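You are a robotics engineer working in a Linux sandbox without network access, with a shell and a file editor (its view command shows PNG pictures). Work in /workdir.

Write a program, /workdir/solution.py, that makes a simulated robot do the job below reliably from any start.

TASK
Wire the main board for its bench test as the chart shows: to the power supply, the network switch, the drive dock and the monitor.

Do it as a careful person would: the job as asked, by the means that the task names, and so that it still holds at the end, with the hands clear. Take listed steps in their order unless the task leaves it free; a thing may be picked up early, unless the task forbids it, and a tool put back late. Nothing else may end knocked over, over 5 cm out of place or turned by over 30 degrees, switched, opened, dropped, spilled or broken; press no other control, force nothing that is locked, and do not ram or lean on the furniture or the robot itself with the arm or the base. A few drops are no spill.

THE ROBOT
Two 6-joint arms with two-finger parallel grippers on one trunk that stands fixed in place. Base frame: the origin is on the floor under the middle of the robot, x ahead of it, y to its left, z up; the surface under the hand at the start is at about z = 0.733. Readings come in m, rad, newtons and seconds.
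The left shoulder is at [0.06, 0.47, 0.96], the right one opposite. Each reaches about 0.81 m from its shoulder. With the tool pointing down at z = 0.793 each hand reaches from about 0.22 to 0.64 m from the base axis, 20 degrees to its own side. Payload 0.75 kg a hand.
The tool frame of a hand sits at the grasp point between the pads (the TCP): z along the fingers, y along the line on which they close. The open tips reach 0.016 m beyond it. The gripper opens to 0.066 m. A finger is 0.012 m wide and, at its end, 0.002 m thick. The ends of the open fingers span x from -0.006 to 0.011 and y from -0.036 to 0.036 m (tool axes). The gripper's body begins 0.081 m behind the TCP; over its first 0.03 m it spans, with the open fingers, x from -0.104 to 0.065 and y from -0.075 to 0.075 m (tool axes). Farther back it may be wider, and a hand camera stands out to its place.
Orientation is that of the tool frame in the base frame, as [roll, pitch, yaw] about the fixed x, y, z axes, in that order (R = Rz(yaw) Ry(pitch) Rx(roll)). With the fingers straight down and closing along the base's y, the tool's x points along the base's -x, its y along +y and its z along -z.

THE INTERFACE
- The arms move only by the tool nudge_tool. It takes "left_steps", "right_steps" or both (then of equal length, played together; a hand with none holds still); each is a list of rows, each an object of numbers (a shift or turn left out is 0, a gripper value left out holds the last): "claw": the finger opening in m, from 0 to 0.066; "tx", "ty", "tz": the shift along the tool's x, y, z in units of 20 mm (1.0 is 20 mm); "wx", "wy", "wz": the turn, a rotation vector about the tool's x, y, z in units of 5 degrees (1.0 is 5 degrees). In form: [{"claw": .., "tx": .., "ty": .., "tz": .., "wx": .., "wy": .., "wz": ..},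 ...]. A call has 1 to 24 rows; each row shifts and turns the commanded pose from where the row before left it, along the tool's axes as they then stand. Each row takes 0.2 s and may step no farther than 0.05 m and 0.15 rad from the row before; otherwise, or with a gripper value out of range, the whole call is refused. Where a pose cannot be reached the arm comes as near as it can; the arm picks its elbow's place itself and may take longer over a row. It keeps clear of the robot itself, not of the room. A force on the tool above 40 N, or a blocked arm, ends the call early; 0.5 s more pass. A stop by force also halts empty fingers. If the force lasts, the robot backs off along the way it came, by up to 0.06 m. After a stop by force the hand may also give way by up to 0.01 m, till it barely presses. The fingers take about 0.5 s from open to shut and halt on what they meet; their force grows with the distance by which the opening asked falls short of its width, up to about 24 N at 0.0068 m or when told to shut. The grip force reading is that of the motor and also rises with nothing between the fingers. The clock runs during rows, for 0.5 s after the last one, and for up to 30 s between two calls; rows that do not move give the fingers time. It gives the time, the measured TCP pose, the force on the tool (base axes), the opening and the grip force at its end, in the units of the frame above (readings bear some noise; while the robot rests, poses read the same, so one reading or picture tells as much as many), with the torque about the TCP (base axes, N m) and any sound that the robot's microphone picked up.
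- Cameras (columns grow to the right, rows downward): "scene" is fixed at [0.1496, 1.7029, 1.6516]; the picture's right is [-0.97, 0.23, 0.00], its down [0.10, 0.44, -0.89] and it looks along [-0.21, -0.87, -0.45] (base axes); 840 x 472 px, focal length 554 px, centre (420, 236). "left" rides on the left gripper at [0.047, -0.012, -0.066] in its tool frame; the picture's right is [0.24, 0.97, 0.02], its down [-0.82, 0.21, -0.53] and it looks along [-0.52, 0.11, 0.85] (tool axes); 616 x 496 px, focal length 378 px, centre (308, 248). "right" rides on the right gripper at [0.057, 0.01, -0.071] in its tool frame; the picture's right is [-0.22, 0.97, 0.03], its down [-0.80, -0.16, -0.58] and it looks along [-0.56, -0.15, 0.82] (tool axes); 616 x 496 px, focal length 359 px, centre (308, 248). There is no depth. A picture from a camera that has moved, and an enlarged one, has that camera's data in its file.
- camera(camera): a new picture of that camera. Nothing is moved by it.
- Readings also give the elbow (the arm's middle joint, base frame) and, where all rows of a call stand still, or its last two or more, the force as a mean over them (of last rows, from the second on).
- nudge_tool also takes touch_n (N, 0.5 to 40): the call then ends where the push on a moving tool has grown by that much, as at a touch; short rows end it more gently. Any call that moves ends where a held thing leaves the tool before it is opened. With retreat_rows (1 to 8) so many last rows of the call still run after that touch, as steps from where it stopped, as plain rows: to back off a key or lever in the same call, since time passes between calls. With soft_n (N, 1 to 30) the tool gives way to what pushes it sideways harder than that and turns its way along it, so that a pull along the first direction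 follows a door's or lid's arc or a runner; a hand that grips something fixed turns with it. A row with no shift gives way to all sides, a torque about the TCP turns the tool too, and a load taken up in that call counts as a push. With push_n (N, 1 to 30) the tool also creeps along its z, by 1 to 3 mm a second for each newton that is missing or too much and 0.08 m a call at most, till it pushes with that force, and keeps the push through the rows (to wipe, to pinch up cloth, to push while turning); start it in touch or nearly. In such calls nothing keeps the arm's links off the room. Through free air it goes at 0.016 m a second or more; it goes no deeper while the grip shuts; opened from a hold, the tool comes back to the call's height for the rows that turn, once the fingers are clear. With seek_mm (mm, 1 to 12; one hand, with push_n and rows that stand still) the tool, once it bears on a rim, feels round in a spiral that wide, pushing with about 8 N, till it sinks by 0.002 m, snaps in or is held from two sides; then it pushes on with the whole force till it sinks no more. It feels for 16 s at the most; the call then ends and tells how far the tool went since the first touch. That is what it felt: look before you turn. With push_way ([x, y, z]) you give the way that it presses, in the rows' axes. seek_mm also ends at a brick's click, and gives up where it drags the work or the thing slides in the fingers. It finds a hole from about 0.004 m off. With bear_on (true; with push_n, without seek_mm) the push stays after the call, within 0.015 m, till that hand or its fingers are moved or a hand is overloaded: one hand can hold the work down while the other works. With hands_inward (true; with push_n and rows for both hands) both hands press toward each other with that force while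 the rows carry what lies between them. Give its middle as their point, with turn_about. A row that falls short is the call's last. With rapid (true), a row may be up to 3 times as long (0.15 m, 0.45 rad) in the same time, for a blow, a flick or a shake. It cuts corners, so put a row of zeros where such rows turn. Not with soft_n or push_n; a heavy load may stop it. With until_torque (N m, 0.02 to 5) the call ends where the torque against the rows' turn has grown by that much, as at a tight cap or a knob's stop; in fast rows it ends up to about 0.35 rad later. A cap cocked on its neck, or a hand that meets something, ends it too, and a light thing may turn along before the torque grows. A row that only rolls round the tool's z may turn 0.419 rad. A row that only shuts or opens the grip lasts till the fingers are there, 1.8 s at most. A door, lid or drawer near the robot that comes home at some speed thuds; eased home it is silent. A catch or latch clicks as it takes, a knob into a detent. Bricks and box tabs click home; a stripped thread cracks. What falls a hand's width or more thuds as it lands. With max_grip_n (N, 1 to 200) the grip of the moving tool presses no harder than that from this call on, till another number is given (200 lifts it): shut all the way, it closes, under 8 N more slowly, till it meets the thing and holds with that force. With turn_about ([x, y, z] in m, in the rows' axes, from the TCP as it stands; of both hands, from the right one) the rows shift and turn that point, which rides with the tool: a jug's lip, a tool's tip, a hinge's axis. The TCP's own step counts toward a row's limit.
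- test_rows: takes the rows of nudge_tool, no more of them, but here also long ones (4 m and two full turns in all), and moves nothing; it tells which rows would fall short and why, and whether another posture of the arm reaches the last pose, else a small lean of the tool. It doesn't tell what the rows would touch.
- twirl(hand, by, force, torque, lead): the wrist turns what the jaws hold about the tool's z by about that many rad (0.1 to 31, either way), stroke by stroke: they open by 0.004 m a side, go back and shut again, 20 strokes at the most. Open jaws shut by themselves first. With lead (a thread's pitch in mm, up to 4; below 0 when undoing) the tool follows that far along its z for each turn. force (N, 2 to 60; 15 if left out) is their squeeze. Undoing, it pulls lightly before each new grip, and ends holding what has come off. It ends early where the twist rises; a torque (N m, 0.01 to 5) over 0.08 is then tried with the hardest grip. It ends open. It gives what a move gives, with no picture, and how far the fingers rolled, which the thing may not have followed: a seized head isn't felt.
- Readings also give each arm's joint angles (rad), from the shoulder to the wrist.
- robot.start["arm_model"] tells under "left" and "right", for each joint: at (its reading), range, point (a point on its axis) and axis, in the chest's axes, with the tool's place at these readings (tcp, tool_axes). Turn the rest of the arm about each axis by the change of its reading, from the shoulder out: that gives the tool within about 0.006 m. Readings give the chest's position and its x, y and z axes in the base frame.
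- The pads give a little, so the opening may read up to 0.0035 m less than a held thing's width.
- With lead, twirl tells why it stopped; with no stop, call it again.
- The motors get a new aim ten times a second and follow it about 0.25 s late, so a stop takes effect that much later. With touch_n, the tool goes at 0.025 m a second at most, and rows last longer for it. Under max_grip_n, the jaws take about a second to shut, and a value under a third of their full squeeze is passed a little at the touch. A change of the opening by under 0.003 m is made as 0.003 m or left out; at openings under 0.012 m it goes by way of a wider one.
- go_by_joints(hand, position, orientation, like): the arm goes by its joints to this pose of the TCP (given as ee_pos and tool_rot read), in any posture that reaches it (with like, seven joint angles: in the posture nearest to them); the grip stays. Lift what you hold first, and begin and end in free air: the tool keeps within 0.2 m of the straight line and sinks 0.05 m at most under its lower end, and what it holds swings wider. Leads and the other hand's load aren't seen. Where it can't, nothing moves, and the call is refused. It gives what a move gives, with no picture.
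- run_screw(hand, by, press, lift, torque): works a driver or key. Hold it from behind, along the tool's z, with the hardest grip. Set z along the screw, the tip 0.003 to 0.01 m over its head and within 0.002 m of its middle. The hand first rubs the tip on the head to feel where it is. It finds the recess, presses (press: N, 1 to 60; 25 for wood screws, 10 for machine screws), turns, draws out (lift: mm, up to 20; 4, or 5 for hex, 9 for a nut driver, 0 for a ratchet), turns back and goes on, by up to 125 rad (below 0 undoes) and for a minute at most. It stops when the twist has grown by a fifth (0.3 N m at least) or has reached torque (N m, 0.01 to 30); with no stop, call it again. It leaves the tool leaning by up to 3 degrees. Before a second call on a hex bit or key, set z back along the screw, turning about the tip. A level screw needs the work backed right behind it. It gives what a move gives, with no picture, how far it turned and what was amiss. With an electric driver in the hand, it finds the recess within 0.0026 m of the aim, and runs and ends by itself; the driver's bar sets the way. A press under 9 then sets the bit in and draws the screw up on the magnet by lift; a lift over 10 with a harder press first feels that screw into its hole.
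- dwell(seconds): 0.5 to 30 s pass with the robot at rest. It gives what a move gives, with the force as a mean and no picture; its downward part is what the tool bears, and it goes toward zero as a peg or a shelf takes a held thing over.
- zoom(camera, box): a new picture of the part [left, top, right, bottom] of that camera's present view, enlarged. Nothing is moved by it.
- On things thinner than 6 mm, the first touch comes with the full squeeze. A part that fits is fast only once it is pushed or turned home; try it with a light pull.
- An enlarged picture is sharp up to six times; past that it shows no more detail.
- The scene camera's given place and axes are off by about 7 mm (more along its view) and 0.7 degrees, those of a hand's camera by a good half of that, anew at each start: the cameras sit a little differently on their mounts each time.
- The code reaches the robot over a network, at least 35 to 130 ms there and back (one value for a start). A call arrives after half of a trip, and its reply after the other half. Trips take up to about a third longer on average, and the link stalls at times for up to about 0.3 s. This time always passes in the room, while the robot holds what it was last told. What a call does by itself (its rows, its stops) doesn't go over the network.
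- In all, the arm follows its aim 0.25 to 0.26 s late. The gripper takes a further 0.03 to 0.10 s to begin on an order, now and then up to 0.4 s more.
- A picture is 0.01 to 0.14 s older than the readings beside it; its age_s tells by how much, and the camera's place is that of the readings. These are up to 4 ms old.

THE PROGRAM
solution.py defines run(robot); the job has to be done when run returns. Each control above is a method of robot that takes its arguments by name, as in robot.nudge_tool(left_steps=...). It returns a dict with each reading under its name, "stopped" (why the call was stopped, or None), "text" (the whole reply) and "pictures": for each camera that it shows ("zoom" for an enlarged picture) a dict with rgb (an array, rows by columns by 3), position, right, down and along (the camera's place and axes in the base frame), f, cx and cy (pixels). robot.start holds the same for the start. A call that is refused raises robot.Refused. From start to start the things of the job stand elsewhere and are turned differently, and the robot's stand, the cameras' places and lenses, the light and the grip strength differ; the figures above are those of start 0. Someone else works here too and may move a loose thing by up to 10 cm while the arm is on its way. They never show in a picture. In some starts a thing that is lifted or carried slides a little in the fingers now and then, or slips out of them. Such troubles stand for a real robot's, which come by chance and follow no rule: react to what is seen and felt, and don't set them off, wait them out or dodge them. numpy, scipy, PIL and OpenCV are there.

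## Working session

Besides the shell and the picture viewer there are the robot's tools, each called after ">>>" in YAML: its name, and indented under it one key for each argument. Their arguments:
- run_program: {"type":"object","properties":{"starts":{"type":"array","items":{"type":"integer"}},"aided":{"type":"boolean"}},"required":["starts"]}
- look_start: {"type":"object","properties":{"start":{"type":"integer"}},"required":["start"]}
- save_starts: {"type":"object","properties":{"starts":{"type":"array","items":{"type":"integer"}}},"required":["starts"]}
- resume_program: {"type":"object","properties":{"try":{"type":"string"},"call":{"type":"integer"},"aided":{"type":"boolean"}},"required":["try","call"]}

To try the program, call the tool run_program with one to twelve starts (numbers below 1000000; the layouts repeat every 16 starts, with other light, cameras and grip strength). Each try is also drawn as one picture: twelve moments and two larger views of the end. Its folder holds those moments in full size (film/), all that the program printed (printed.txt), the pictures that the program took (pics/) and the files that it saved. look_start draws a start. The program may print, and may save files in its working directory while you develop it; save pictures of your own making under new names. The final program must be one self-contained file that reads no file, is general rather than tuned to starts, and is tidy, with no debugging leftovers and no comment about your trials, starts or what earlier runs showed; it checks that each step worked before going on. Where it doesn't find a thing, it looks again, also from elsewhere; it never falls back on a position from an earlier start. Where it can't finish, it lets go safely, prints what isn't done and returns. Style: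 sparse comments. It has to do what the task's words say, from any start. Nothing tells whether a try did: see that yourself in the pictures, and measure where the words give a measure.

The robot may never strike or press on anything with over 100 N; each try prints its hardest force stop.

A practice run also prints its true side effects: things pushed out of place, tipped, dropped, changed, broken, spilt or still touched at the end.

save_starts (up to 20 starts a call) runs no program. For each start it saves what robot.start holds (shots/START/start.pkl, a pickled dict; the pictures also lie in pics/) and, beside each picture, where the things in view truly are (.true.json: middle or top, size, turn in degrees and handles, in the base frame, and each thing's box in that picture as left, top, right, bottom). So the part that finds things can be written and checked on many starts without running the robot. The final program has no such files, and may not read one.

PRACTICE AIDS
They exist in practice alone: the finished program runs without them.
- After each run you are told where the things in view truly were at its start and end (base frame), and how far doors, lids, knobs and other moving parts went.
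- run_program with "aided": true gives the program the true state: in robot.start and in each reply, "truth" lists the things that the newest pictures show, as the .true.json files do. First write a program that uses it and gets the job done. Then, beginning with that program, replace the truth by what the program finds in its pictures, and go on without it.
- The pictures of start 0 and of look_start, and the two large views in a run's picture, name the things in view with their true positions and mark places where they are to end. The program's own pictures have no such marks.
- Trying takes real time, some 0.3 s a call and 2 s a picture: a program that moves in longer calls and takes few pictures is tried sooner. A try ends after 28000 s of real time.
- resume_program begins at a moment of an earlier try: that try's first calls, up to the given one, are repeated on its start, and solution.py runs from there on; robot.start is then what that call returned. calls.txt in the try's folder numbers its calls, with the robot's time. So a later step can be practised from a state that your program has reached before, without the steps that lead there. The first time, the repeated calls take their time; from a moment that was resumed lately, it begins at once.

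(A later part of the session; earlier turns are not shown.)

```bash
cd /workdir && cat src/50_job.py | sed -n 1,520p
```

```text
# ---------------------------------------------------------------- the job

UP = np.array([0.0, 0.0, 1.0])
End = namedtuple("End", "name colour")
Grasp = namedtuple("Grasp", "cost arm grip opening squared")
Hold = namedtuple("Hold", "arm pose panel force")
ENDS = [End(name, colour) for colour, lead in CHART.items() for name in (lead.device, "board")]
SLIDING = (2, 0.7, 0.05, 0.1, 0.05, 0.5)  # slack of a plug that can only have moved lengthwise
MOUTH = 3.2 * MM  # a tip that is in no deeper than this is not yet guided by its socket


class Setback(Exception):
    """A step did not work; the plug is tried afresh."""


def far_end(end):
    return End(CHART[end.colour].device if end.name == "board" else "board", end.colour)


def rank(end):
    return list(CHART).index(end.colour)


def raised(T, height):
    return shift(z=height) @ T


def levelled(T):
    return upright(T[:3, 3], heading_of(T))


def apart(A, B):
    return norm(middle_of(A) - middle_of(B))


def spin(angle):
    return frame(turn([angle, 0, 0]))


def unspun(held):
    """A held plug's frame, turned about its axis so that y lies along the line on which the fingers close."""
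    return held @ spin(np.arctan2(held[1, 2], held[1, 1]))


class Job(Bench):
    def __init__(self, robot):
        super().__init__(robot)
        self.refused = robot.Refused
        self.loose = {}  # where the plug for each socket was last seen lying
        self.ajar = {}  # pose, against its socket, of a plug that sticks there but is not home
        self.snapped = set()  # plugs that were heard to snap in
        self.homes, self.trails = {}, {}  # where each device stood at first, and the way that it slid
        self.tries, self.fumbles, self.shifted = Counter(), Counter(), Counter()
        self.carrier = self.held = self.pressing = None
        self.unseen = 0.0  # how far the device being pushed has gone since it was last seen
        self.chance = np.random.default_rng(0)

    # ------------------------------------------------------------ moving about

    def gap_to_other(self, arm, T, opening, its_pose=None):
        other = arm.other
        its_pose = other.pose if its_pose is None else its_pose
        if norm(its_pose[:3, 3] - T[:3, 3]) > 0.5:
            return 0.2
        mine = ((arm.body(T, opening), 0), (arm.forearm(T), 0.04))
        its = ((other.body(its_pose, other.width), 0), (other.forearm(its_pose), 0.04))
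        return min(cKDTree(a).query(b)[0].min() - ra - rb for a, ra in mine for b, rb in its)

    def gap(self, arm, T, opening, without=None, laden=False):
        body = arm.body(T, opening)
        if laden:
            body = np.vstack([body, around(T @ self.held, (12, -40), (-8, 8), (-6,))])
        return min(self.clearance(body, without).min(), self.clearance(arm.forearm(T), without).min() - 0.035)

    def path(self, arm, poses, step):
        postures = [arm.kin.joints(T) for T in [arm.pose, *poses]]
        return [arm.kin.forward(q) for a, b in itertools.pairwise(postures) for q in arm.kin.route(a, b, step)]

    def travel(self, arm, goal, step=0.025):
        """Goes to the goal, by a higher or nearer way if the straight one passes something too closely."""
        def lifted(T, height, back):
            return shift(-back, 0, max(0, self.table + height - T[2, 3])) @ T

        best = (-1, None)
        for height, back in ((0, 0), (0.1, 0.02), (0.14, 0.04), (0.1, 0.08), (0.19, 0.04), (0.19, 0.1), (0.26, 0.08)):
            way = [lifted(arm.pose, height, back), lifted(goal, height, back), goal] if height else [goal]
            gaps = [min(self.gap(arm, T, arm.width, laden=arm is self.carrier), self.gap_to_other(arm, T, arm.width))
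                    for T in [arm.pose, *self.path(arm, way, 0.03)]]
            best = max(best, (min(gaps), way), key=lambda item: item[0])
            if min(gaps) > min(0.018, gaps[0] - 0.002, gaps[-1] - 0.002):
                break
        if height:  #D
            note("travel", arm.hand, height, back, best[0] / MM)  #D
        if arm is self.carrier:
            self.tow(arm, best[1])
        elif not arm.move(*best[1], step=step):
            raise Setback("the arm was stopped on its way")

    def tow(self, arm, poses, stretch=0.022):
        """Moves a held plug in short stretches; the soft arm falls behind at once if a lead is caught."""
        for T in self.path(arm, poses, stretch):
            start = arm.pose
            if not arm.move(T, step=0.012, free=False):
                raise Setback("the arm was stopped on its way")
            if norm((T - arm.pose)[:2, 3]) > 0.003:  #D
                note("  tow", (T - arm.pose)[:3, 3] / MM, (T - start)[:3, 3] / MM)  #D
            if norm((T - arm.pose)[:2, 3]) > 0.006:
                arm.move(start, free=False)
                raise Setback("a lead is caught")

    def rest(self, arm):
        goal = viewpoint(arm, *REST)
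        if norm(arm.pose[:3, 3] - goal[:3, 3]) > 0.04:
            self.travel(arm, goal, 0.035)
            arm.command_known = False
        if not arm.command_known:
            with suppress(arm.robot.Refused):
                arm.jump(goal)

    # ------------------------------------------------------------ looking

    def overlook(self, arm, point, heading, pitch, distance):
        """Takes a picture with the point in the part of the view that the fingers leave free."""
        R = tool_turn(heading, pitch)
        ray = arm.mount[:3, :3] @ [0, -0.25, 0.97]
        T = frame(R, point - R @ (arm.mount[:3, 3] + distance * ray))
        opening = arm.width if arm is self.carrier else OPEN
        for _ in range(40):
            far = arm.kin.stretch(T) > 0.85
            if not (far and arm.strain(T) > 4) and self.gap(arm, T, opening) > 0.02:
                break
            T = shift(-0.007, 0.007 * SIDE[arm.hand] * far, 0.005) @ T
        self.rest(arm.other)
        self.travel(arm, T)
        if arm.width < opening - 0.004:
            arm.claw(opening)
        return arm.look()

    def nearer_arm(self, point):
        return self.arms[int(point[1] < 0)]

    def loose_ends(self, colour):
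        ends = [end for end in ENDS if end.colour == colour and end not in self.plugged and end not in self.ajar]
        return sorted(ends, key=lambda end: self.socket(*end)[1, 3])

    def allot(self, colour, plugs):
        """Gives each loose plug of a lead its socket, so that the lead does not cross itself."""
        ends = self.loose_ends(colour)
        plugs = plugs[:len(ends)]
        if len(plugs) < len(ends):
            return False
        left = np.cross(UP, sum(T[:3, 0] for T in plugs) + (0.3, 0, 0))
        self.loose.update(zip(ends, sorted(plugs, key=lambda T: apply(T, (-0.06, 0, 0)) @ left)))
        return True

    def find_plug(self, end):
        known = self.loose.get(end)
        near = apply(self.socket(*end), (-0.12, 0, -0.04)) if known is None else middle_of(known)
        spots = [apply(self.socket(*e), (-back, side, -0.04)) for e in ENDS if e.name != "board" or rank(e) in (0, 3)
                 for back, side in ((0.06, 0), (0.18, 0.06), (0.18, -0.06))]
        spots.sort(key=lambda spot: norm(spot - near))
        spots, visited, views, doubtful = [near, near, *spots], [], [], []
        for k in range(16):
            hints = [p for p in map(middle_of, doubtful)
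                     if norm(p - near) < 0.15 and all(norm(p - spot) > 0.02 for spot in visited)]
            spot = hints[0] if hints else spots.pop(0)
            visited.append(spot)
            arm = self.nearer_arm(spot)
            heading = -SIDE[arm.hand] * (10, 40, -15)[(k + self.tries[end] - 1) % 3] * DEG
            views.append(self.overlook(arm, spot, heading, 0, 0.24))
            plugs, doubtful = self.loose_plugs(views, end.colour)
            if self.allot(end.colour, plugs):
                return self.loose[end]
            if any(k > 5 or (known is not None and apart(T, known) < 0.012) for T in plugs):
                break
        if not plugs:
            raise Setback("its plug was not found")
        self.loose[end] = min(plugs, key=lambda T: norm(middle_of(T) - near))
        return self.loose[end]

    def find_panel(self, arm, name):
        """Looks for a device that is not where it was."""
        last = self.panels[name]
        for side, swing, pitch, distance in ((0, 0, 25, 0.3), (0, 0, 42, 0.21), (0.09, 0, 25, 0.3),
                                             (-0.09, 0, 25, 0.3), (0, -0.7, 25, 0.24), (0, 0, 25, 0.38)):
            heading = np.clip(heading_of(last) + SIDE[arm.hand] * swing, -0.7, 0.7)
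            view = self.overlook(arm, apply(last, (0, side, 0)), heading, pitch * DEG, distance)
            fit = search_panel(view, name, self.table, heading_of(last) + np.array([0, 15, -15, 30, -30]) * DEG, 0.3)
            if fit:
                self.panels[name] = self.standing(self.in_room(view, fit[0]))
                note("found again", name, mmdeg(offset(last, self.panels[name])))  #D
                return
        raise Setback(f"the {name} was not found")

    def measure_panel(self, view, name):
        """Fits a panel that is about where it was. Returns the number of its marks that were seen."""
        guess, slack = self.in_view(view, self.standing(self.panels[name])), (20, 20, 2, 0.4, 0.4, 5)
        fit = fit_panel(view, name, guess, 12, slack) or fit_panel(view, name, guess, 26, slack)
        if not fit:
            return 0
        note("  panel", len(fit[1]), mmdeg(offset(self.standing(self.panels[name]), self.in_room(view, fit[0]))))  #D
        self.panels[name] = self.in_room(view, fit[0])
        return len(fit[1])

    def follow_panel(self, view, name, along=np.zeros(2), turning=1, least=2):
        """Updates a panel, mostly hidden by the hand, that stayed or else went along with the hand."""
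        def fit_at(share, reach, marks):
            guess = self.in_view(view, shift(*share * along) @ levelled(self.panels[name]))
            return fit_panel(view, name, guess, reach, (3, 3, 0.3, 0.3, 0.3, turning), marks)

        fits = [fit_at(share, 4, least) for share in range(1 + (norm(along) > 0.0015))]
        fit = max(filter(None, fits), key=lambda fit: len(fit[1]), default=None) or fit_at(0.5, 10, least + 2)
        if fit:
            self.panels[name] = self.in_room(view, fit[0])
        self.marks = len(fit[1]) if fit else 0  #D
        return bool(fit)

    def see_held(self, view, colour, slack, rear_only=False):
        """The plug's pose in the hand, or None if it is not seen there."""
        arm = view.arm
        if arm.width < 0.6 * CHART[colour].body[1] * MM:
            raise Setback("the plug slipped out of the fingers")
        guess = unspun(self.held) if colour == "red" else self.held
        fit = functools.partial(fit_plug, view, colour, self.in_view(view, arm.pose @ guess), slack, self.scale,
                                rear_only=rear_only, gripped=True)
        T, quality = fit()
        if quality < 0.7:
            T, quality = best_of([(T, quality), fit(stricter=0.5)])
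        self.quality = quality  #D
        return inv(arm.pose) @ self.in_room(view, T) @ inv(guess) @ self.held if quality > 0.4 else None

    def measure_held(self, view, colour):
        held = self.see_held(view, colour, (4, 1, 4, 0.7, 8, 0.7))
        note("  in hand", self.quality, held is None or mmdeg(offset(self.held, held)))  #D
        if held is not None:
            self.held = held
        return held is not None

    def marks_in_sight(self, arm, end, plug, grip):
        """Corners of a panel's marks that the fingers and the plugs leave in sight, with the held plug at this pose."""
        marks = panel_image(end.name, 0.5)[2]
        corners = [(0, y + a * w, z + b * h) for y, z, w, h in marks for a in (-1.2, 0, 1.2) for b in (-0.8, 0.8)]
        points = apply(self.panels[end.name], np.array(corners) * MM * self.scale)
        camera, opening = plug @ grip @ arm.mount, (CHART[end.colour].body[1] * self.scale - 1) * MM
        hidden = behind_fingers(arm.mount, opening, apply(inv(camera), points))
        hidden |= ~arm.lens.inside(arm.lens.project(inv(camera), points))
        rays = points + np.linspace(0, 0.9, 30)[:, None, None] * (camera[:3, 3] - points)
        for T in [plug] + [self.socket(*other) for other in self.plugged]:
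            x, y, z = abs(np.moveaxis(apply(inv(T @ shift(-0.015)), rays), -1, 0)) / MM
            hidden |= ((x < 16) & (y < 10) & (z < 7) | (x < 70) & (y < 5) & (z < 6)).any(axis=0)
        return points.reshape(-1, 6, 3)[~hidden.reshape(-1, 6).any(axis=1)]

    def close_up(self, arm, end):
        plug, socket = arm.pose @ self.held, self.socket(*end)
        marks = self.marks_in_sight(arm, end, plug, inv(self.held))
        marks = sorted(marks, key=lambda mark: norm(mark[2] - socket[:3, 3]))
        return arm.look(np.vstack([around(plug, (-42, 0), (-12, 12), (0,)), around(socket, (0,), (-55, 55), (-38, 25)),
                                   *marks[:9]]), 10)

    # ------------------------------------------------------------ choosing

    def course(self, end):
        """The way, seen from above, that a lead takes once both its plugs are in."""
        a, b = self.socket(*end), self.socket(*far_end(end))
        u, bulge = np.linspace(0, 1, 40)[:, None], np.arange(0.04, 0.3, 0.005)[:, None, None]
        start, goal = apply(a, (-0.04, 0, 0)), apply(b, (-0.04, 0, 0))
        curves = start + u * u * (3 - 2 * u) * (goal - start) - 3 * u * (1 - u) * bulge * (a + u[..., None] * (b - a))[:, :3, 0]
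        lengths = np.linalg.norm(np.diff(curves, axis=1), axis=2).sum(axis=1)
        curve = curves[abs(lengths - LEAD_LENGTH * MM).argmin()]
        return np.float32([apply(a, (0.1, 0, 0)), *curve, apply(b, (0.1, 0, 0))])[:, :2].copy()

    def within_course(self, end, points):
        """How far each point lies inside the bight of a plugged-in lead; below 0 outside it."""
        course = self.course(end)
        return np.array([cv2.pointPolygonTest(course, tuple(point[:2]), True) for point in points])

    def shut_in(self, end, plug, plugged):
        """How much, up to 1, these plugged-in ends cover the plug that lies there or cut it off from its socket."""
        worst = 0
        for other in plugged - {end}:
            x, y, _ = apply(inv(self.socket(*other)), middle_of(plug)) / MM
            if far_end(other) in plugged - {end}:
                socket, *body = self.within_course(other, [apply(self.socket(*end), (-0.03, 0, 0)),
                                                           *around(plug, (0, -15, -30), (0,), (0,))])
                worst = max(worst, socket < 0 < body[1], ramp(min(map(abs, body)), 0.036, 0.004),
                            ramp(abs(y) - np.interp(-x, (70, 95, 110), (52, 32, -10)), 10, -10))
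            else:
                worst = max(worst, ramp(abs(y) - np.interp(-x, (70, 95, 140, 170), (52, 32, 28, -10)), 10, -10))
        return float(worst)

    def passed_over(self, end, start, goal):
        """How many other loose plugs lie between two places."""
        return sum((start - T)[1, 3] * (goal - T)[1, 3] < 0 for other, T in self.loose.items() if other != end)

    def tautness(self, end, plug, in_the_end=False):
        """How taut, up to 1, the lead is with this end's plug at that pose and the other one plugged in."""
        span = norm(apply(plug, (-0.04, 0, 0)) - apply(self.socket(*far_end(end)), (-0.04, 0, 0))) / MM
        return ramp(span, LEAD_LENGTH - 55, LEAD_LENGTH + 15) * (in_the_end or far_end(end) in self.plugged)

    def next_end(self, limit):
        def trouble(end):
            socket = self.socket(*end)
            # A far socket that faces away from the other one needs all the lead's slack, so it comes first.
            faces_away = offset(self.socket(*far_end(end)), socket)[0] > 0.13
            return (3 * sum(self.shut_in(other, T, {end}) for other, T in self.loose.items()) + 8 * faces_away
                    + self.passed_over(end, self.loose.get(end, socket), socket) + 2 * (self.tries[end] // 3))

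        todo = [end for end in ENDS if end not in self.plugged and self.tries[end] < limit]
        return min(todo, key=lambda end: (rank(end), trouble(end)), default=None)

    def blocker(self, end):
        """A plug that has to be moved out of the way before this end is plugged in, or None."""
        for other in sorted(set(self.loose) - set(self.ajar) - {end}, key=lambda other: self.loose[other][1, 3]):
            if self.within_course(end, [middle_of(self.loose[other])]) > -0.07:
                with suppress(Setback):
                    self.find_plug(other)
            earlier = {end} | {e for e in ENDS if rank(end) <= rank(e) < rank(other)}
            if self.shut_in(other, self.loose[other], earlier) > 0.4 + 0.22 * self.shifted[other]:
                return other
        return None

    def grip_on(self, colour, pitch, skew=0.0):
        """The tool's pose in the frame of a plug that it holds by the sides."""
        R = tool_turn(skew, pitch)
        height = 1.5 + 5 * np.sin(abs(pitch)) - CHART[colour].body[2] * self.scale / 2
        back = (17 + 4 * ramp(pitch, 18 * DEG, 8 * DEG)) * self.scale
        return frame(R, np.array([-back, 0, height]) * MM - R @ FINGERTIP)

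    def grasps(self, colour, plug):
        width = CHART[colour].body[1] * MM * self.scale
        options = []
        pitches = range(-10, 41 if colour == "red" else 46, 5)
        for arm, pitch, skew in itertools.product(self.arms, pitches, (0, 15, -15, 30, -30)):
            grip = self.grip_on(colour, pitch * DEG, skew * DEG)
            T, opening = plug @ grip, width + 0.011 + 0.0003 * abs(skew)
            cost = arm.strain(T) + abs(skew) / 8 + ((pitch - 20) / 15) ** 2
            if cost < np.inf and arm.strain(raised(T, 0.06)) < np.inf and (T @ arm.mount)[2, 3] > self.table + 0.028:
                gap = min(self.gap(arm, raised(T, height), opening) for height in (0, 0.02, 0.04))
                if gap > 0.001:
                    cost += 3 * ramp(gap, 0.01, 0)
                    options.append(Grasp(cost, arm, grip, opening, self.grip_on(colour, pitch * DEG)))
        return sorted(options, key=lambda grasp: grasp.cost)[:30]

    def plugging_cost(self, arm, end, grip):
        socket, opening = self.socket(*end), CHART[end.colour].body[1] * MM + 0.006
        cost = arm.strain(socket @ shift(0.008) @ grip) + 0.5 * arm.strain(socket @ shift(-0.045) @ grip)
        if cost == np.inf or (gap := self.gap(arm, socket @ grip, opening)) < 0.001:
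            return np.inf
        last = self.at_rail(end.name) @ inv(self.panels[end.name]) @ socket @ grip
        if_it_slides = min(arm.strain(last), 8) + 8 * ramp(self.gap(arm, last, opening, end.name), 0.008, 0)
        held_down = end.name == "board" and SIDE[arm.hand] * CHART[end.colour].board_y > -50
        blind = ramp(len(self.marks_in_sight(arm, end, socket, grip)), 6, 2)
        return cost + 3 * ramp(gap, 0.008, 0) + 4 * blind + if_it_slides * (0.2 if held_down else 0.8)

    def best_spin(self, arm, end, grip):
        """The round plug goes in any way round, so the hand may lean to its own side. Returns cost and angle."""
        angles = -SIDE[arm.hand] * np.arange(0, 46 if end.colour == "red" else 1, 15) * DEG
        costs = [self.plugging_cost(arm, end, spin(angle) @ grip) + 5 * abs(angle) for angle in angles]
        return min(costs), angles[np.argmin(costs)]

    def lying(self, colour, point, heading):
        return upright((*point[:2], self.table + CHART[colour].body[2] / 2 * MM * self.scale), heading)

    def crowding(self, end, place, plugged):
        nearest = min((apart(place, T) for other, T in self.loose.items() if other != end), default=1)
        room = self.clearance(around(place, (10, -15), (0,), (12,))).min()
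        return (5 * ramp(nearest, 0.06, 0.03) + 10 * ramp(room, 0.025, 0.005)
                + 10 * self.shut_in(end, place, plugged))

    def plans_to_plug(self, end, plug):
        """Grasps that serve for plugging in, and those with a place from which the plug is taken anew."""
        grasps = self.grasps(end.colour, plug)
        plans = [(g.cost + self.best_spin(g.arm, end, g.squared)[0], g, None) for g in grasps]
        if end not in self.ajar and all(plan[0] > 7 for plan in plans):
            socket = self.socket(*end)
            finals = [(arm, self.grip_on(end.colour, p * DEG)) for arm in self.arms for p in range(5, 50, 5)]
            finals = [(self.best_spin(arm, end, grip)[0], arm, grip) for arm, grip in finals]
            for back, side, swing in itertools.product((0.07, 0.1, 0.13), (0, 0.03, -0.03), (0, 0.3, -0.3)):
                place = self.lying(end.colour, apply(socket, (-back, side, 0)), heading_of(socket) + swing)
                then = min(cost + arm.strain(place @ grip) for cost, arm, grip in finals) + abs(swing)
                then += 5 * apart(place, plug) + self.crowding(end, place, self.plugged) + 5 * (1 + self.shifted[end])
                plans += [(g.cost + g.arm.strain(place @ g.squared) + then, g, place) for g in grasps[:6]]
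        return plans

    def plans_to_clear(self, end, plug):
        """Grasps with a place where the plug is out of the way of the other leads."""
        grasps, plans = self.grasps(end.colour, plug)[:6], []
        plugged, socket = self.plugged | {other for other in ENDS if rank(other) <= rank(end)}, self.socket(*end)
        places = [self.lying(end.colour, plug[:2, 3] + (x, y), heading_of(plug) / 3)
                  for x in np.arange(-0.075, 0.11, 0.015) for y in np.arange(-0.168, 0.17, 0.012)]
        costs = [self.crowding(end, T, plugged) + 25 * apart(T, plug) + 20 * abs(T - socket)[1, 3]
                 + 3 * self.passed_over(end, plug, T) for T in places]
        for k, g in itertools.product(np.argsort(costs)[:40], grasps):
            T = places[k] @ g.squared
            if self.gap(g.arm, T, g.opening) > 0.004:
                plans.append((g.cost + g.arm.strain(T) + costs[k], g, places[k]))
        return plans

    def choose(self, end, plans):
        """The cheapest plan; after failures, others get their turn."""
        spread = 2 * max(0, self.tries[end] - 2)
        cost, grasp, place = min(plans, key=lambda plan: plan[0] + spread * self.chance.random(),
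                                 default=(np.inf, None, None))
        if cost == np.inf:
            raise Setback("the plug lies where it cannot be taken")
        note("plan", grasp.arm.hand, "cost", cost, "pitch", np.arccos(-grasp.grip[2, 2]) / DEG,  #D
             "open", grasp.opening / MM, "place " + xyh(place) if place is not None else "")  #D
        return grasp, place

    # ------------------------------------------------------------ taking and laying down

    def refit_lying(self, arm, colour, plug):
        """The pose of a lying plug from close by, without its roll, which the closing fingers undo."""
        view, s = arm.look(around(plug, (-52, 22), (-22, 22), (0,))), self.scale
        slack = (5, 5, 5, 0.1 if colour == "red" else 6, 5, 8)
        mask = colour_masks(view, self.mat_colour(view))[colour]
        fits = [fit_plug(view, colour, self.in_view(view, plug), slack, s, 4, mask=mask)]
        if fits[0][1] < 0.85:
            fits.append(fit_tilted(view, scaled(view.pose, 1 / s), self.table / s, colour, mask, scaled(plug, 1 / s), s))
            fits.append(fit_plug(view, colour, fits[1][0], slack, s, mask=mask))
        T, quality = best_of(fits)
        if (other := turned_round(view, mask, T)) is not None:
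            T, quality = fit_plug(view, colour, other, slack, s, mask=mask)
        found = self.in_room(view, T)
        note("  lying", quality, mmdeg(offset(plug, found)))  #D
        if quality < 0.45:
            raise Setback("the plug is no longer where it was seen")
        middle, flat = middle_of(found), found[2, 2] > np.cos(4 * DEG)
        above = middle[2] - self.lying(colour, middle, 0)[2, 3] if flat else foot_of(colour, found, s) - self.table
        if above < 0.003 * flat:
            ray = middle - view.pose[:3, 3]
            middle = middle - ray * (above - np.clip(above / 2, -0.0005, 0.0005)) / ray[2]
        pitch = 0 if flat else -np.arcsin(found[2, 0])
        return upright(middle, heading_of(found)) @ frame(turn([0, pitch, 0])) @ shift(15 * MM)

    def covered(self, arm, end, plug):
        """Whether the lead before this one passes over the lying plug, so that the fingers would catch it."""
        view, half = arm.look(around(plug, (-52, 45), (-25, 25), (0,))), CHART[end.colour].body[1] // 2 + 5
        mask = colour_masks(view, self.mat_colour(view))[list(CHART)[rank(end) - 1]]
        above = around(plug, range(-22, 1, 2), range(-half, half + 1, 2), (10, 18, 26))
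        note("  covered", sample(mask, view.project(inv(view.pose), above)[None]).mean())  #D
        return sample(mask, view.project(inv(view.pose), above)[None]).mean() > 0.05

    def hover(self, grasp, plug):
        self.rest(grasp.arm.other)
        grasp.arm.claw(grasp.opening)
        self.travel(grasp.arm, raised(plug @ grasp.grip, 0.07))
        grasp.arm.move(raised(plug @ grasp.grip, 0.04))

    def close_on(self, grasp, colour, plug):
        arm = grasp.arm
        arm.settle(plug @ grasp.grip, 1.2 * MM, 3)
        note("  down", mmdeg(offset(plug, arm.pose @ inv(grasp.grip))))  #D
        if arm.pose[2, 3] - (plug @ grasp.grip)[2, 3] > 0.0045:
            raise Setback("the fingers did not get down beside the plug")
        arm.claw(0)
        across = apply(inv(arm.pose), middle_of(plug)) * (1, 0, 1)
        axis = (arm.pose[:3, :3].T @ plug[:3, 0]) * (1, 0, 1)
        axis /= norm(axis)
        self.carrier = arm
        self.held = frame(np.c_[axis, (0, 1, 0), np.cross(axis, (0, 1, 0))], across) @ shift(15 * MM)
        note("  width", arm.width / MM - CHART[colour].body[1] * self.scale)  #D
        if not -2.3 < arm.width / MM - CHART[colour].body[1] * self.scale < 0.5:
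            raise Setback("the fingers did not close on the plug's sides")

    def draw_out(self, end, plug, most_crowded=1.0):
        """Draws a plug that is hard to get at into the open, by its lead."""
        view = self.overlook(self.nearer_arm(plug[:3, 3]), apply(plug, (-0.04, 0, 0)),
                             np.clip(heading_of(plug), -0.7, 0.7), 0, 0.24)
        plugs = [T for T in sum(self.loose_plugs([view], end.colour), []) if apart(T, plug) < 0.05]
        plug, options = plugs[0] if plugs else plug, []
        spots = trace_lead(view, colour_masks(view, self.mat_colour(view)), end.colour, plug, self.table + 3 * MM)
        for (spot, crowded), arm, pitch in itertools.product(spots, self.arms, (-10, 5, 20)):
            R, back = tool_turn(heading_of(spot), pitch * DEG), (spot - plug)[:2, 3]
            T = frame(R, spot[:3, 3] - 2.5 * MM * UP - R @ FINGERTIP)
            goal = shift(*back * np.clip(norm(back) - 0.02, 0.05, 0.1) / norm(back), 0.008) @ T
            gap = min(self.gap(arm, pose, 0.026) for pose in (T, raised(T, 0.03), goal))
            cost = arm.strain(T) + arm.strain(goal) + 60 * crowded + 25 * abs(norm(back) - 0.08)
            if gap > 0.004 and cost < np.inf and crowded < most_crowded:
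                options.append((cost + self.chance.random(), Grasp(cost, arm, np.eye(4), 0.026, None), T, goal))
        if not options:
            raise Setback("its lead cannot be taken")
        _, grasp, T, goal = min(options, key=lambda option: option[0])
        arm = grasp.arm
        note("draw out", arm.hand, grasp.cost, xyh(plug), T[:3, 3] / MM, goal[:3, 3] / MM)  #D
        self.hover(grasp, T)
        arm.settle(T, 1.2 * MM, 2)
        arm.claw(0.002)
        note("  cord", arm.width / MM, (arm.pose - T)[:3, 3] / MM)  #D
        if arm.width < 0.003:  # the lead is off the table, higher up between the fingers
            arm.claw(0)
        try:
            self.loose[end] = shift(*(goal - T)[:2, 3]) @ plug
            self.tow(arm, [raised(T, 0.008), goal], 0.01)
        finally:
            self.let_go(arm)

    def aim_at(self, end, plug, planner):
        """Brings a hand over the plug. Returns the grasp, the place that goes with it and the plug's exact pose."""
        for limit in (10, 10, 25):
            grasp, place = self.choose(end, planner(end, plug))
            self.hover(grasp, plug)
            before, plug = plug, self.refit_lying(grasp.arm, end.colour, plug)
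            if apart(before, plug) < 0.012 and norm(offset(before, plug)[3:]) < limit * DEG:
                return grasp, place, plug
        raise Setback("the plug does not lie as it seemed to")

    def pick(self, end, planner):
        """Finds and lifts the plug. Returns the arm and, unless it can be plugged in like this, a place for it."""
        plug = self.find_plug(end)
        self.fumbles[end] += 1
        best = min((grasp.cost for grasp in self.grasps(end.colour, plug)), default=np.inf)
        if best == np.inf or self.fumbles[end] % 3 == int(best > 9):
            self.draw_out(end, plug)
            plug = self.find_plug(end)
        grasp, place, plug = self.aim_at(end, plug, planner)
        for _ in range(2 * any(rank(other) == rank(end) - 1 for other in self.plugged)):
            if not self.covered(grasp.arm, end, plug):
```

```bash
cd /workdir && cat src/50_job.py | sed -n 520,990p
```

```text
            if not self.covered(grasp.arm, end, plug):
                break
            with suppress(Setback):
                self.draw_out(end, plug, most_crowded=0.03)
            grasp, place, plug = self.aim_at(end, self.find_plug(end), planner)
        arm = grasp.arm
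        for _ in range(3):
            arm.settle(raised(plug @ grasp.grip, 0.017), 1.5 * MM)
            before, plug = plug, self.refit_lying(arm, end.colour, plug)
            if before[:3, 0] @ plug[:3, 0] < 0.5:
                raise Setback("the plug does not lie as it seemed to")
            if apart(before, plug) < 0.003:
                break
        self.close_on(grasp, end.colour, plug)
        arm.move(raised(arm.pose, 0.03), step=0.01)
        self.measure_held(arm.look(around(arm.pose @ self.held, (-45, 10), (-15, 15), (0,))), end.colour)
        self.fumbles[end] = 0
        return arm, place

    def carry(self, arm, goal):
        """Brings the held plug over a pose, above the leads that are already plugged in."""
        height = self.table + 0.078
        plug = arm.pose @ self.held
        if plug[2, 3] < height - 0.01:
            self.travel(arm, raised(plug, height - plug[2, 3]) @ shift(-0.015) @ inv(self.held))
        self.travel(arm, raised(goal, max(0, height - goal[2, 3])) @ inv(self.held))

    def lay_down(self, arm, place):
        arm.move(raised(place, 0.012) @ inv(self.held), step=0.012, free=False)
        arm.settle(place @ inv(self.held), 1.5 * MM, 2)
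        self.let_go(arm, 0.028 if self.gap(arm, arm.pose, arm.width + 0.028) > 0.002 else 0.011)

    def let_go(self, arm, play=0.011):
        arm.claw(min(OPEN, arm.width + play))
        self.carrier = None
        clear = raised(arm.pose @ shift(z=-0.012), 0.015)
        arm.move(clear, raised(clear @ shift(z=-0.02), max(0.02, self.table + 0.07 - clear[2, 3])), step=0.01)

    # ------------------------------------------------------------ holding a device

    def plan_hold(self, arm, end, busy):
        """A pose in which this arm presses the device down while the other one works at the poses busy."""
        name, sockets = end.name, sockets_of(end.name)
        if name == "board":
            spots = [(17, y, 54.5) for colour, y in sockets.items() if colour != end.colour]
            spots += [(48, y, 31) for y in (-108, -56, 0, 56, 108)]
        else:
            spots = [(x, y, PANELS[name].size[2]) for x in (20, 38) for y in (-30, 0, 30)]
        options = []
        for (x, y, z), swing, pitch, roll in itertools.product(spots, (0, 20, -20, -40), (25, 40, 50, 60),
                                                               range(-135, 136, 45)):
            point = apply(self.panels[name], np.array([x, y, z - SOCKET_Z]) * MM * self.scale)
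            out = point - arm.kin.shoulder
            R = tool_turn(np.arctan2(out[1], out[0]) + SIDE[arm.hand] * swing * DEG, pitch * DEG)
            R = R @ turn([0, 0, roll * DEG])
            T = frame(R, point - R @ FINGERTIP + abs(5 * MM * R[2, 0]) * UP)
            cost = arm.strain(raised(T, -0.015)) + arm.strain(raised(T, 0.04)) / 2
            options.append((cost + abs(y - sockets[end.colour]) / 40 + pitch / 40 + abs(roll) / 150 + (z < 40), T))
        for cost, T in sorted(options, key=lambda item: item[0]):
            if cost > 12:
                break
            body = arm.body(T, 0)
            body = body[np.linalg.norm(body - apply(T, FINGERTIP), axis=1) > 0.03]
            if self.clearance(body).min() > 0.004 and all(
                    self.gap_to_other(arm, raised(T, height), 0, pose) > 0.013 + 0.012 * self.tries[end]
                    for pose in busy for height in (0, 0.03)):
                note("hold", cost, apply(inv(self.panels[name]) @ T, FINGERTIP) / MM, arm.posture(T))  #D
                return T
        return None

    def hold(self, arm, name, T):
        arm.claw(0)
        self.travel(arm, raised(T, 0.03) @ shift(z=-0.06), 0.03)
        self.pressing = Hold(arm, T, levelled(self.panels[name]), 0.0)
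        arm.move(raised(T, 0.03))
        arm.settle(raised(T, 0.008), 2 * MM, 2)
        force = 0.0
        for _ in range(14):
            height = arm.pose[2, 3] - T[2, 3] - 0.004
            more = arm.bear(raised(T, height), -force * UP, -UP)
            if more is None or height < -0.016 or force + more > 20:
                break
            force = max(0, force + more)
        note("  pressing", force, more, mmdeg(offset(T, arm.pose)), arm.force)  #D
        self.pressing = self.pressing._replace(pose=raised(T, height), force=force)

    def keep_holding(self, name):
        """Takes the holding hand along if the device has slid. False if it cannot stay on its spot."""
        arm, T, before, force = self.pressing
        panel, tip = levelled(self.panels[name]), apply(T, FINGERTIP)
        drift = (apply(panel @ inv(before), tip) - tip)[:2]
        if norm(drift) > 0.002:
            T = shift(*drift) @ T
            self.pressing = Hold(arm, T, panel, force)
            if arm.bear(T, -force * UP, -UP) is None:
                return False
            note("  brace", (arm.pose - T)[:3, 3] / MM, arm.force)  #D
        return norm((arm.pose - T)[:2, 3]) < 0.01

    def end_hold(self):
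        if self.pressing:
            (arm, T, *_), self.pressing = self.pressing, None
            arm.move(raised(T, 0.03), raised(T, 0.03) @ shift(z=-0.06), step=0.012)
            with suppress(Setback):
                self.rest(arm)

    # ------------------------------------------------------------ plugging in

    def lookouts(self, arm, end):
        """Poses for the held plug, in front of its socket, from which much of the panel is seen; the best first."""
        socket, options, chosen = levelled(self.socket(*end)), [], []
        for back, side, up in itertools.product((40, 55, 70), range(-45, 46, 15), (20, 34, 48, 60)):
            plug = socket @ shift(-back * MM, side * MM, up * MM)
            y = apply(inv(socket), self.marks_in_sight(arm, end, plug, inv(self.held)))[:, 2, 1] / MM
            worth = min(len(y), 16) + min(y.max(initial=0), 45) / 10 + min(-y.min(initial=0), 45) / 10
            cost = arm.strain(plug @ inv(self.held)) + 30 * self.tautness(end, plug)
            options.append((cost + abs(side) / 20 + abs(up - 34) / 15 - worth, plug))
        for _, plug in sorted(options, key=lambda item: item[0]):
            if all(apart(plug, other) > 0.025 for other in chosen):
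                chosen.append(plug)
        return chosen[:3]

    def approach(self, arm, end):
        """Brings the plug in front of its socket and measures where the device stands now."""
        for goal in self.lookouts(arm, end):
            if apart(goal, arm.pose @ self.held) > 0.06:
                self.carry(arm, goal)
            if apart(goal, arm.pose @ self.held) > 0.008:
                self.tow(arm, [goal @ inv(self.held)])
            note("  lookout", mmdeg(self.seat(arm, end))[:3], len(self.marks_in_sight(arm, end, arm.pose @ self.held, inv(self.held))))  #D
            view = arm.look()
            self.measure_held(view, end.colour)
            if self.measure_panel(view, end.name):
                socket = levelled(self.socket(*end))
                back = 0.045 - 0.02 * self.tautness(end, socket @ shift(-0.045))
                self.tow(arm, [socket @ shift(-back, 0, 0.02) @ inv(self.held)])
                return
        raise Setback(f"the {end.name} is no longer where it was")

    def seat(self, arm, end):
        """Where the held plug stands against its place at home in the socket."""
        return offset(levelled(self.socket(*end)), arm.pose @ self.held)

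    def tip_of(self, end):
        return CHART[end.colour].tip * MM * self.scale

    def line_up(self, arm, end, gaps):
        tip = self.tip_of(end)
        for k in range(14):
            gap = gaps.pop(0) if gaps else 0.004 - 0.0012 * (k % 2)
            start = arm.pose
            if not arm.move(levelled(self.socket(*end)) @ shift(-tip - gap) @ inv(self.held), step=0.007):
                break
            view = self.close_up(arm, end)
            if not self.follow_panel(view, end.name, (arm.pose - start)[:2, 3] * (gap < 0.02 and not k)):
                self.measure_panel(view, end.name)
            if gap > 0.01:
                if not self.measure_held(view, end.colour) and not gaps:
                    raise Setback("the plug is not seen in the fingers")
            else:
                now = self.see_held(view, end.colour, SLIDING, True)
                if now is None or apart(now, self.held) > 0.002:
                    note("  moved in hand", self.quality, now is None or mmdeg(offset(self.held, now)))  #D
                    gaps = [0.011]
            miss = offset(levelled(self.socket(*end)), arm.pose @ self.held @ shift(tip))
            note("  line", self.quality, self.marks, mmdeg(miss))  #D
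            lined_up = miss[0] > -0.006 and abs(miss[1:3]).max() < 1.2 * MM and norm(miss[3:]) < 2 * DEG
            if (lined_up and not gaps) or miss[0] > 1.5 * MM:
                return
        raise Setback("the plug could not be lined up")

    def lean(self, arm, end, aim, force, way, **manner):
        """One step with the plug at its socket. Returns the force that was lacking and the plug's new depth."""
        start, depth = arm.pose @ self.held, self.seat(arm, end)[0]
        more = arm.bear(aim @ shift(depth) @ inv(self.held), force, way, **manner)
        view = self.close_up(arm, end)
        along = (arm.pose @ self.held - start)[:2, 3]
        if self.follow_panel(view, end.name, along, 3):
            self.unseen = 0.0
        else:
            self.unseen += norm(along)
            if depth > (0 if self.pressing else -0.005):
                self.panels[end.name] = shift(*along) @ self.panels[end.name]
        if self.unseen > 0.04:
            raise Setback(f"the {end.name} is out of sight")
        now = self.see_held(view, end.colour, SLIDING, True)
        slip = 0 if now is None else offset(self.held, now)[0]
        note("  %s %.0f" % ("f" if way @ aim[:3, 0] > 0.99 else "pull", force @ way + (more or 0)),  #D
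             (aim[:3, :3].T @ arm.force).round().astype(int), self.quality, self.marks,  #D
             mmdeg(self.seat(arm, end))[[0, 1, 2, 4, 5]],  #D
             "dev", mmdeg(offset(self.homes[end.name], self.panels[end.name]))[[0, 1, 5]],  #D
             "slip", slip / MM, "side", force @ aim[:3, 1])  #D
        return more, self.seat(arm, end)[0] + slip * (norm(force) > 14)

    def centring(self, arm, end, force, across):
        """Builds up the force across the socket that moves a plug stuck in its mouth to the middle."""
        miss, most = self.seat(arm, end)[1:3], np.array([min(4, 1 + 0.4 * force), 3])
        return np.clip(0.85 * across - 0.3 * most * np.sign(miss) * ramp(abs(miss), 0.1 * MM, 0.8 * MM), -most, most)

    def enter(self, arm, end):
        """Feels the tip into the socket with a light push. False if it stays on the rim."""
        tip, first = self.tip_of(end), levelled(self.socket(*end))
        force, across, self.unseen = 0.0, np.zeros(2), 0.0
        for _ in range(11):
            socket = levelled(self.socket(*end))
            x, y, z = self.seat(arm, end)[:3] + (tip, 0, 0)
            if abs(y) > 3 * MM or abs(z) > 3.5 * MM:
                return False
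            if x > 2.2 * MM or apart(first, socket) > 0.005:
                break
            if x > -0.8 * MM:
                force, across = force + 0.8, self.centring(arm, end, force, across)
            onward = 1.5 * MM * (ramp(abs(y), 0.8 * MM, 0.3 * MM) if force > 1 else 1)
            aim, push = socket @ shift(max(onward / 2, 0.6 * MM - x)), socket[:3, :3] @ (force, *across)
            if self.lean(arm, end, aim, push, socket[:3, 0], onward=onward)[0] is None:
                break
        x, y = self.seat(arm, end)[:2]
        return x + tip > 1.2 * MM and abs(y) < 1.2 * MM

    def steering(self, name, force):
        """How hard, up to 1, a sliding device's socket has to go left for its back to meet the rail squarely."""
        back, free = offset(self.mat, self.panels[name] @ shift(0.125)), ramp(force, 13, 9)
        outside = np.sign(back[1]) * ramp(abs(back[1]) - self.mat_half, -0.055, -0.025)
        askew = back[5] / DEG + 20 * free * outside
        return np.sign(askew) * ramp(abs(askew) - 5 * free, 3, 10)

    def push_home(self, arm, end):
        """Pushes until the plug snaps in, following the device if it slides. False if it jams in the mouth."""
        tip, first = self.tip_of(end), levelled(self.socket(*end))
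        force, across, step, stuck, snapped, sliding = 2.0, np.zeros(2), 0.0015, 0, False, False
        for _ in range(170):
            if self.pressing and not self.keep_holding(end.name):
                note("  ! hold lost")  #D
                arm.relax()
                self.end_hold()
                force = 6.0
            socket, start = levelled(self.socket(*end)), arm.pose @ self.held
            self.trails[end.name].append(levelled(self.panels[end.name]))
            sliding |= apart(first, socket) > 0.004 and not self.pressing and end.name != "board"
            steer = self.steering(end.name, force) if sliding and not snapped else 0
            aim = socket @ upright((step * (1 - 0.9 * abs(steer)), 0.004 * steer, 0), -0.033 * steer)
            push = socket[:3, :3] @ (force, across[0] + (0.8 + 0.15 * force) * steer, across[1])
            wiggles = [3 * UP, -3 * UP] if stuck > 0.5 and force > 7 and not snapped else []
            more, depth = self.lean(arm, end, aim, push, socket[:3, 0], wiggles=wiggles)
            if snapped:
                return True
            if snapped := "snap" in arm.reply["text"] + arm.other.reply["text"]:
                self.snapped.add(end)
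            if depth > -0.8 * MM and force > 24:
                return True
            if more is None or force + more > 38 or self.gap(arm, arm.pose, arm.width, end.name) < -0.004:
                break
            if depth + tip < MOUTH + MM and abs(self.seat(arm, end)[1]) > 2.5 * MM or depth + tip < MOUTH and force > 20:
                return False
            progress = apart(start, arm.pose @ self.held)
            stuck = ramp(progress, 1.2 * MM, 0.4 * MM)
            force = max(1.5, force + 0.8 * more + 1.6 * stuck)
            across = self.centring(arm, end, force, across) if stuck > 0.5 and depth + tip < MOUTH + MM else across / 2
            step = min(1.5 * progress + 0.5 * MM, 5 * MM)
        if not snapped and depth < -1.1 * MM:
            raise Setback("the plug did not go home")
        return True

    def astray(self, name, panel):
        """How far a device is from where it stood; 1 is out of place."""
        d = offset(self.homes[name] @ shift(0.065), panel @ shift(0.065))
        return max(norm(d[:2]) / 0.05, abs(d[5]) / (30 * DEG))

    def worst_reach(self, end):
        """The cost of the hardest socket still free on this end's device, should it slide a little farther."""
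        grips = [(arm, shift(0.008), pitch * DEG) for arm in self.arms for pitch in (20, 30, 40)]
        return max((min(self.best_spin(arm, other, T @ self.grip_on(other.colour, pitch))[0] for arm, T, pitch in grips)
                    for other in set(ENDS) - self.plugged - {end} if other.name == end.name), default=0)

    def draw_back(self, arm, end):
        """Brings a device that has slid too far back along its trail, by a light pull. False if the plug came loose."""
        name, trail, force, stuck = end.name, self.trails[end.name], 0.0, 0
        to_socket, seated = inv(self.panels[name]) @ self.socket(*end), self.seat(arm, end)[0]
        for _ in range(110 * (self.astray(name, self.panels[name]) > 0.8 or self.worst_reach(end) > 6)):
            panel = levelled(self.panels[name])
            while len(trail) > 1 and (norm(offset(panel @ to_socket, trail[-1] @ to_socket)[:2]) < 0.015
                                      or self.astray(name, trail[-1]) > self.astray(name, panel)):
                trail.pop()
            d = offset(panel @ to_socket, trail[-1] @ to_socket) * (1, 1, 0, 0, 0, 1)
            if norm(d[:3]) < 0.005 or (self.astray(name, panel) < 0.6 and self.worst_reach(end) < 3):
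                break
            if self.astray(name, panel) < 0.9 and self.tautness(end, panel @ to_socket, True) > 0.3:
                break
            way = panel[:3, :3] @ d[:3] / norm(d[:3])
            step = np.clip(d * 0.004 / norm(d[:3]), -0.035, 0.035)
            more, depth = self.lean(arm, end, moved(panel @ to_socket, step), force * way, way)
            if "pop" in arm.reply["text"] or depth < min(-3 * MM, seated - 2.5 * MM):
                self.snapped.discard(end)
                return False
            stuck += force == 12 and apart(panel @ to_socket, self.socket(*end)) < 0.7 * MM
            if more is None or stuck > 2:
                break
            force = np.clip(force + 0.8 * more, 0, 12)
        return True

    def plug_in(self, arm, end):
        ajar = self.ajar.pop(end, None)
        started = ajar is not None and norm(turn_of(ajar)) < 6 * DEG
        if ajar is None:
            self.held = self.held @ spin(-self.best_spin(arm, end, inv(self.held))[1])
            note("  spin", np.arctan2(self.held[1, 2], self.held[1, 1]) / DEG)  #D
            self.approach(arm, end)
        busy = [self.socket(*end) @ shift(x) @ inv(self.held) for x in (-0.035, 0.008)] + [arm.pose]
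        if any(arm.room(q) < 0 or abs(q[5]) > 3.05 for q in map(arm.posture, busy[:2])):
            raise Setback("the socket is out of reach with the plug held like this")
        hold = self.plan_hold(arm.other, end, busy)
        if hold is not None:
            self.hold(arm.other, end.name, hold)
        for k in range(5):
            if k or not started:
                self.line_up(arm, end, [0.011] if k else [0.025, 0.011])
                started = self.enter(arm, end)
            if started and self.push_home(arm, end):
                break
            arm.relax()
        else:
            raise Setback("the plug met the rim of its socket")
        arm.relax()
        self.end_hold()
        if not self.draw_back(arm, end) and not self.push_home(arm, end):
            raise Setback("the plug came out again")
        self.plugged.add(end)
        self.loose.pop(end, None)
        arm.relax()
        self.let_go(arm)

    # ------------------------------------------------------------ the order of work

    def put_away(self, end):
        """After a setback: leaves the held plug in its socket or lays it down, and clears both hands."""
        if arm := self.carrier:
            arm.relax()
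            self.end_hold()
            plug, seat = arm.pose @ self.held, self.seat(arm, end)
            if seat[0] + self.tip_of(end) > MOUTH and norm(seat[1:3]) < 8 * MM:
                self.ajar[end] = shift(seat[0])
                self.let_go(arm)
            elif arm.width > 0.004 and plug[2, 3] > self.table + 0.02:
                if self.clearance(plug[:3, 3]) < 0.025:
                    arm.move(plug @ shift(-0.03) @ inv(self.held), step=0.005, free=False)
                    plug = arm.pose @ self.held
                self.held = unspun(self.held)
                places = [self.lying(end.colour, apply(plug, (-back, side, 0)), heading_of(plug))
                          for back in (0, 0.03, 0.06) for side in (0, 0.025, -0.025, 0.05, -0.05)]
                before = self.loose.get(end, plug)
                plug = min(places, key=lambda T: self.crowding(end, T, self.plugged) + 40 * apart(T, plug)
                           + 30 * apart(T, before) + min(arm.strain(T @ inv(self.held)), 20))
                arm.move(raised(plug, 0.06) @ inv(self.held), step=0.012, free=False)
                self.lay_down(arm, plug)
            else:
                self.let_go(arm)
            self.loose[end] = self.lying(end.colour, plug[:3, 3], heading_of(plug))
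        self.end_hold()
        for arm in self.arms:
            if arm.pose[2, 3] < self.table + 0.07:
                arm.move(raised(arm.pose, self.table + 0.09 - arm.pose[2, 3]), step=0.012)

    def attempt(self, end):
        clearing = end not in self.ajar and self.blocker(end)
        end = clearing or end
        (self.shifted if clearing else self.tries)[end] += 1
        note("=====", "clear" if clearing else "", *end)  #D
        try:
            for arm in self.arms:
                self.rest(arm)
            if self.tries[end] > 1 and not clearing and self.inspect(end):
                return
            if end in self.ajar:
                plug = levelled(self.socket(*end)) @ self.ajar[end]
                grasp, place = self.choose(end, self.plans_to_plug(end, plug))
                self.hover(grasp, plug)
                self.measure_panel(grasp.arm.look(), end.name)
                self.close_on(grasp, end.colour, levelled(self.socket(*end)) @ self.ajar[end])
                arm = grasp.arm
                self.measure_held(self.close_up(arm, end), end.colour)
            else:
                arm, place = self.pick(end, self.plans_to_clear if clearing else self.plans_to_plug)
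            if place is None:
                self.plug_in(arm, end)
                if end not in self.snapped:
                    self.inspect(end)
            else:
                self.carry(arm, place)
                self.lay_down(arm, place)
                self.loose[end] = place
                self.shifted[end] += not clearing
        except (Setback, self.refused):
            note("SETBACK", traceback.format_exc().splitlines()[-1].split(": ", 1)[-1])  #D
            self.put_away(end)

    def inspect(self, end):
        """Looks where the device stands and what is in its socket. True if the plug is home."""
        arm = self.nearer_arm(self.socket(*end)[:3, 3])
        for k, swing in enumerate(np.array([0, -22, 0, 22]) * SIDE[arm.hand] * DEG):
            if k == 2:
                self.find_panel(arm, end.name)
            socket = self.socket(*end)
            view = self.overlook(arm, apply(socket, (-0.01, 0, 0)), heading_of(socket) + swing, 12 * DEG, 0.2)
            if self.measure_panel(view, end.name) or k >= 2 and self.follow_panel(view, end.name):
                break
        else:
            raise Setback(f"the {end.name} was not seen")
        mat = self.mat_colour(view)
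        view = arm.look(around(self.socket(*end), (-50, 0), (-40, 40), (12, -18)))
        self.follow_panel(view, end.name, least=5)
        socket = levelled(self.socket(*end))
        home = self.in_view(view, socket)

        def best_fit(guesses, slack, rear_only):
            T, quality = best_of(fit_plug(view, end.colour, guess, slack, rear_only=rear_only) for guess in guesses)
            note("inspect", *end, quality, mmdeg(offset(socket, self.in_room(view, T))))  #D
            return inv(socket) @ self.in_room(view, T) if quality > 0.45 else None

        self.plugged.discard(end)
        self.ajar.pop(end, None)
        straight = best_fit([home @ shift(x) for x in (0, -0.005, -0.01)], (3, 1, 0.05, 0.1, 0.05, 2), True)
        leeway = 2.8 if end in self.snapped else min(0.5 + 0.4 * self.tries[end], 1.8)
        if straight is not None and straight[0, 3] > -leeway * MM:
            self.plugged.add(end)
            self.loose.pop(end, None)
            return True
        poses = [home @ frame(turn([0, -droop * DEG, swing * DEG])) @ shift(-x * MM) for x, droop, swing
                 in itertools.product(range(2, CHART[end.colour].tip, 2), range(0, 26, 5), range(-20, 21, 4))]
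        drooping = best_cover(view, end.colour, colour_masks(view, mat)[end.colour], poses, 0)[1]
        for T in (straight, best_fit([drooping], (2, 1, 0.5, 2, 3, 3), False)):
            if T is not None:
                self.ajar[end] = T
        return False

    def work(self):
        if not self.survey():
            raise Setback("not found: " + ", ".join(sorted(set(PANELS) - set(self.panels))))
        self.find_mat()
        self.homes = dict(self.panels)
        self.trails = {name: [T @ shift(-0.025), T] for name, T in self.panels.items()}
        for colour in CHART:
            self.allot(colour, self.loose_plugs(self.views, colour)[0])
        for limit in (6, 8, 10):
            while end := self.next_end(limit):
                self.attempt(end)
            for end in sorted(self.plugged | set(self.ajar), key=lambda end: self.socket(*end)[1, 3]):
                try:
                    self.inspect(end)
                except Setback as setback:
                    print(f"Not checked: the {end.colour} plug at the {end.name}, because {setback}.")
            if len(self.plugged) == len(ENDS):
                break


def run(robot):
    job = Job(robot)
    try:
        job.work()
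    except (Setback, robot.Refused) as trouble:
        print("Stopped:", trouble)
    for arm in job.arms:
        with suppress(Setback, robot.Refused):
            job.rest(arm)
    for end in ENDS:
        if end not in job.plugged:
            print(f"Not done: the {end.colour} lead is not plugged into the {end.name}.")
    note("PLUGGED", len(job.plugged), dict(job.tries).values())  #D
```

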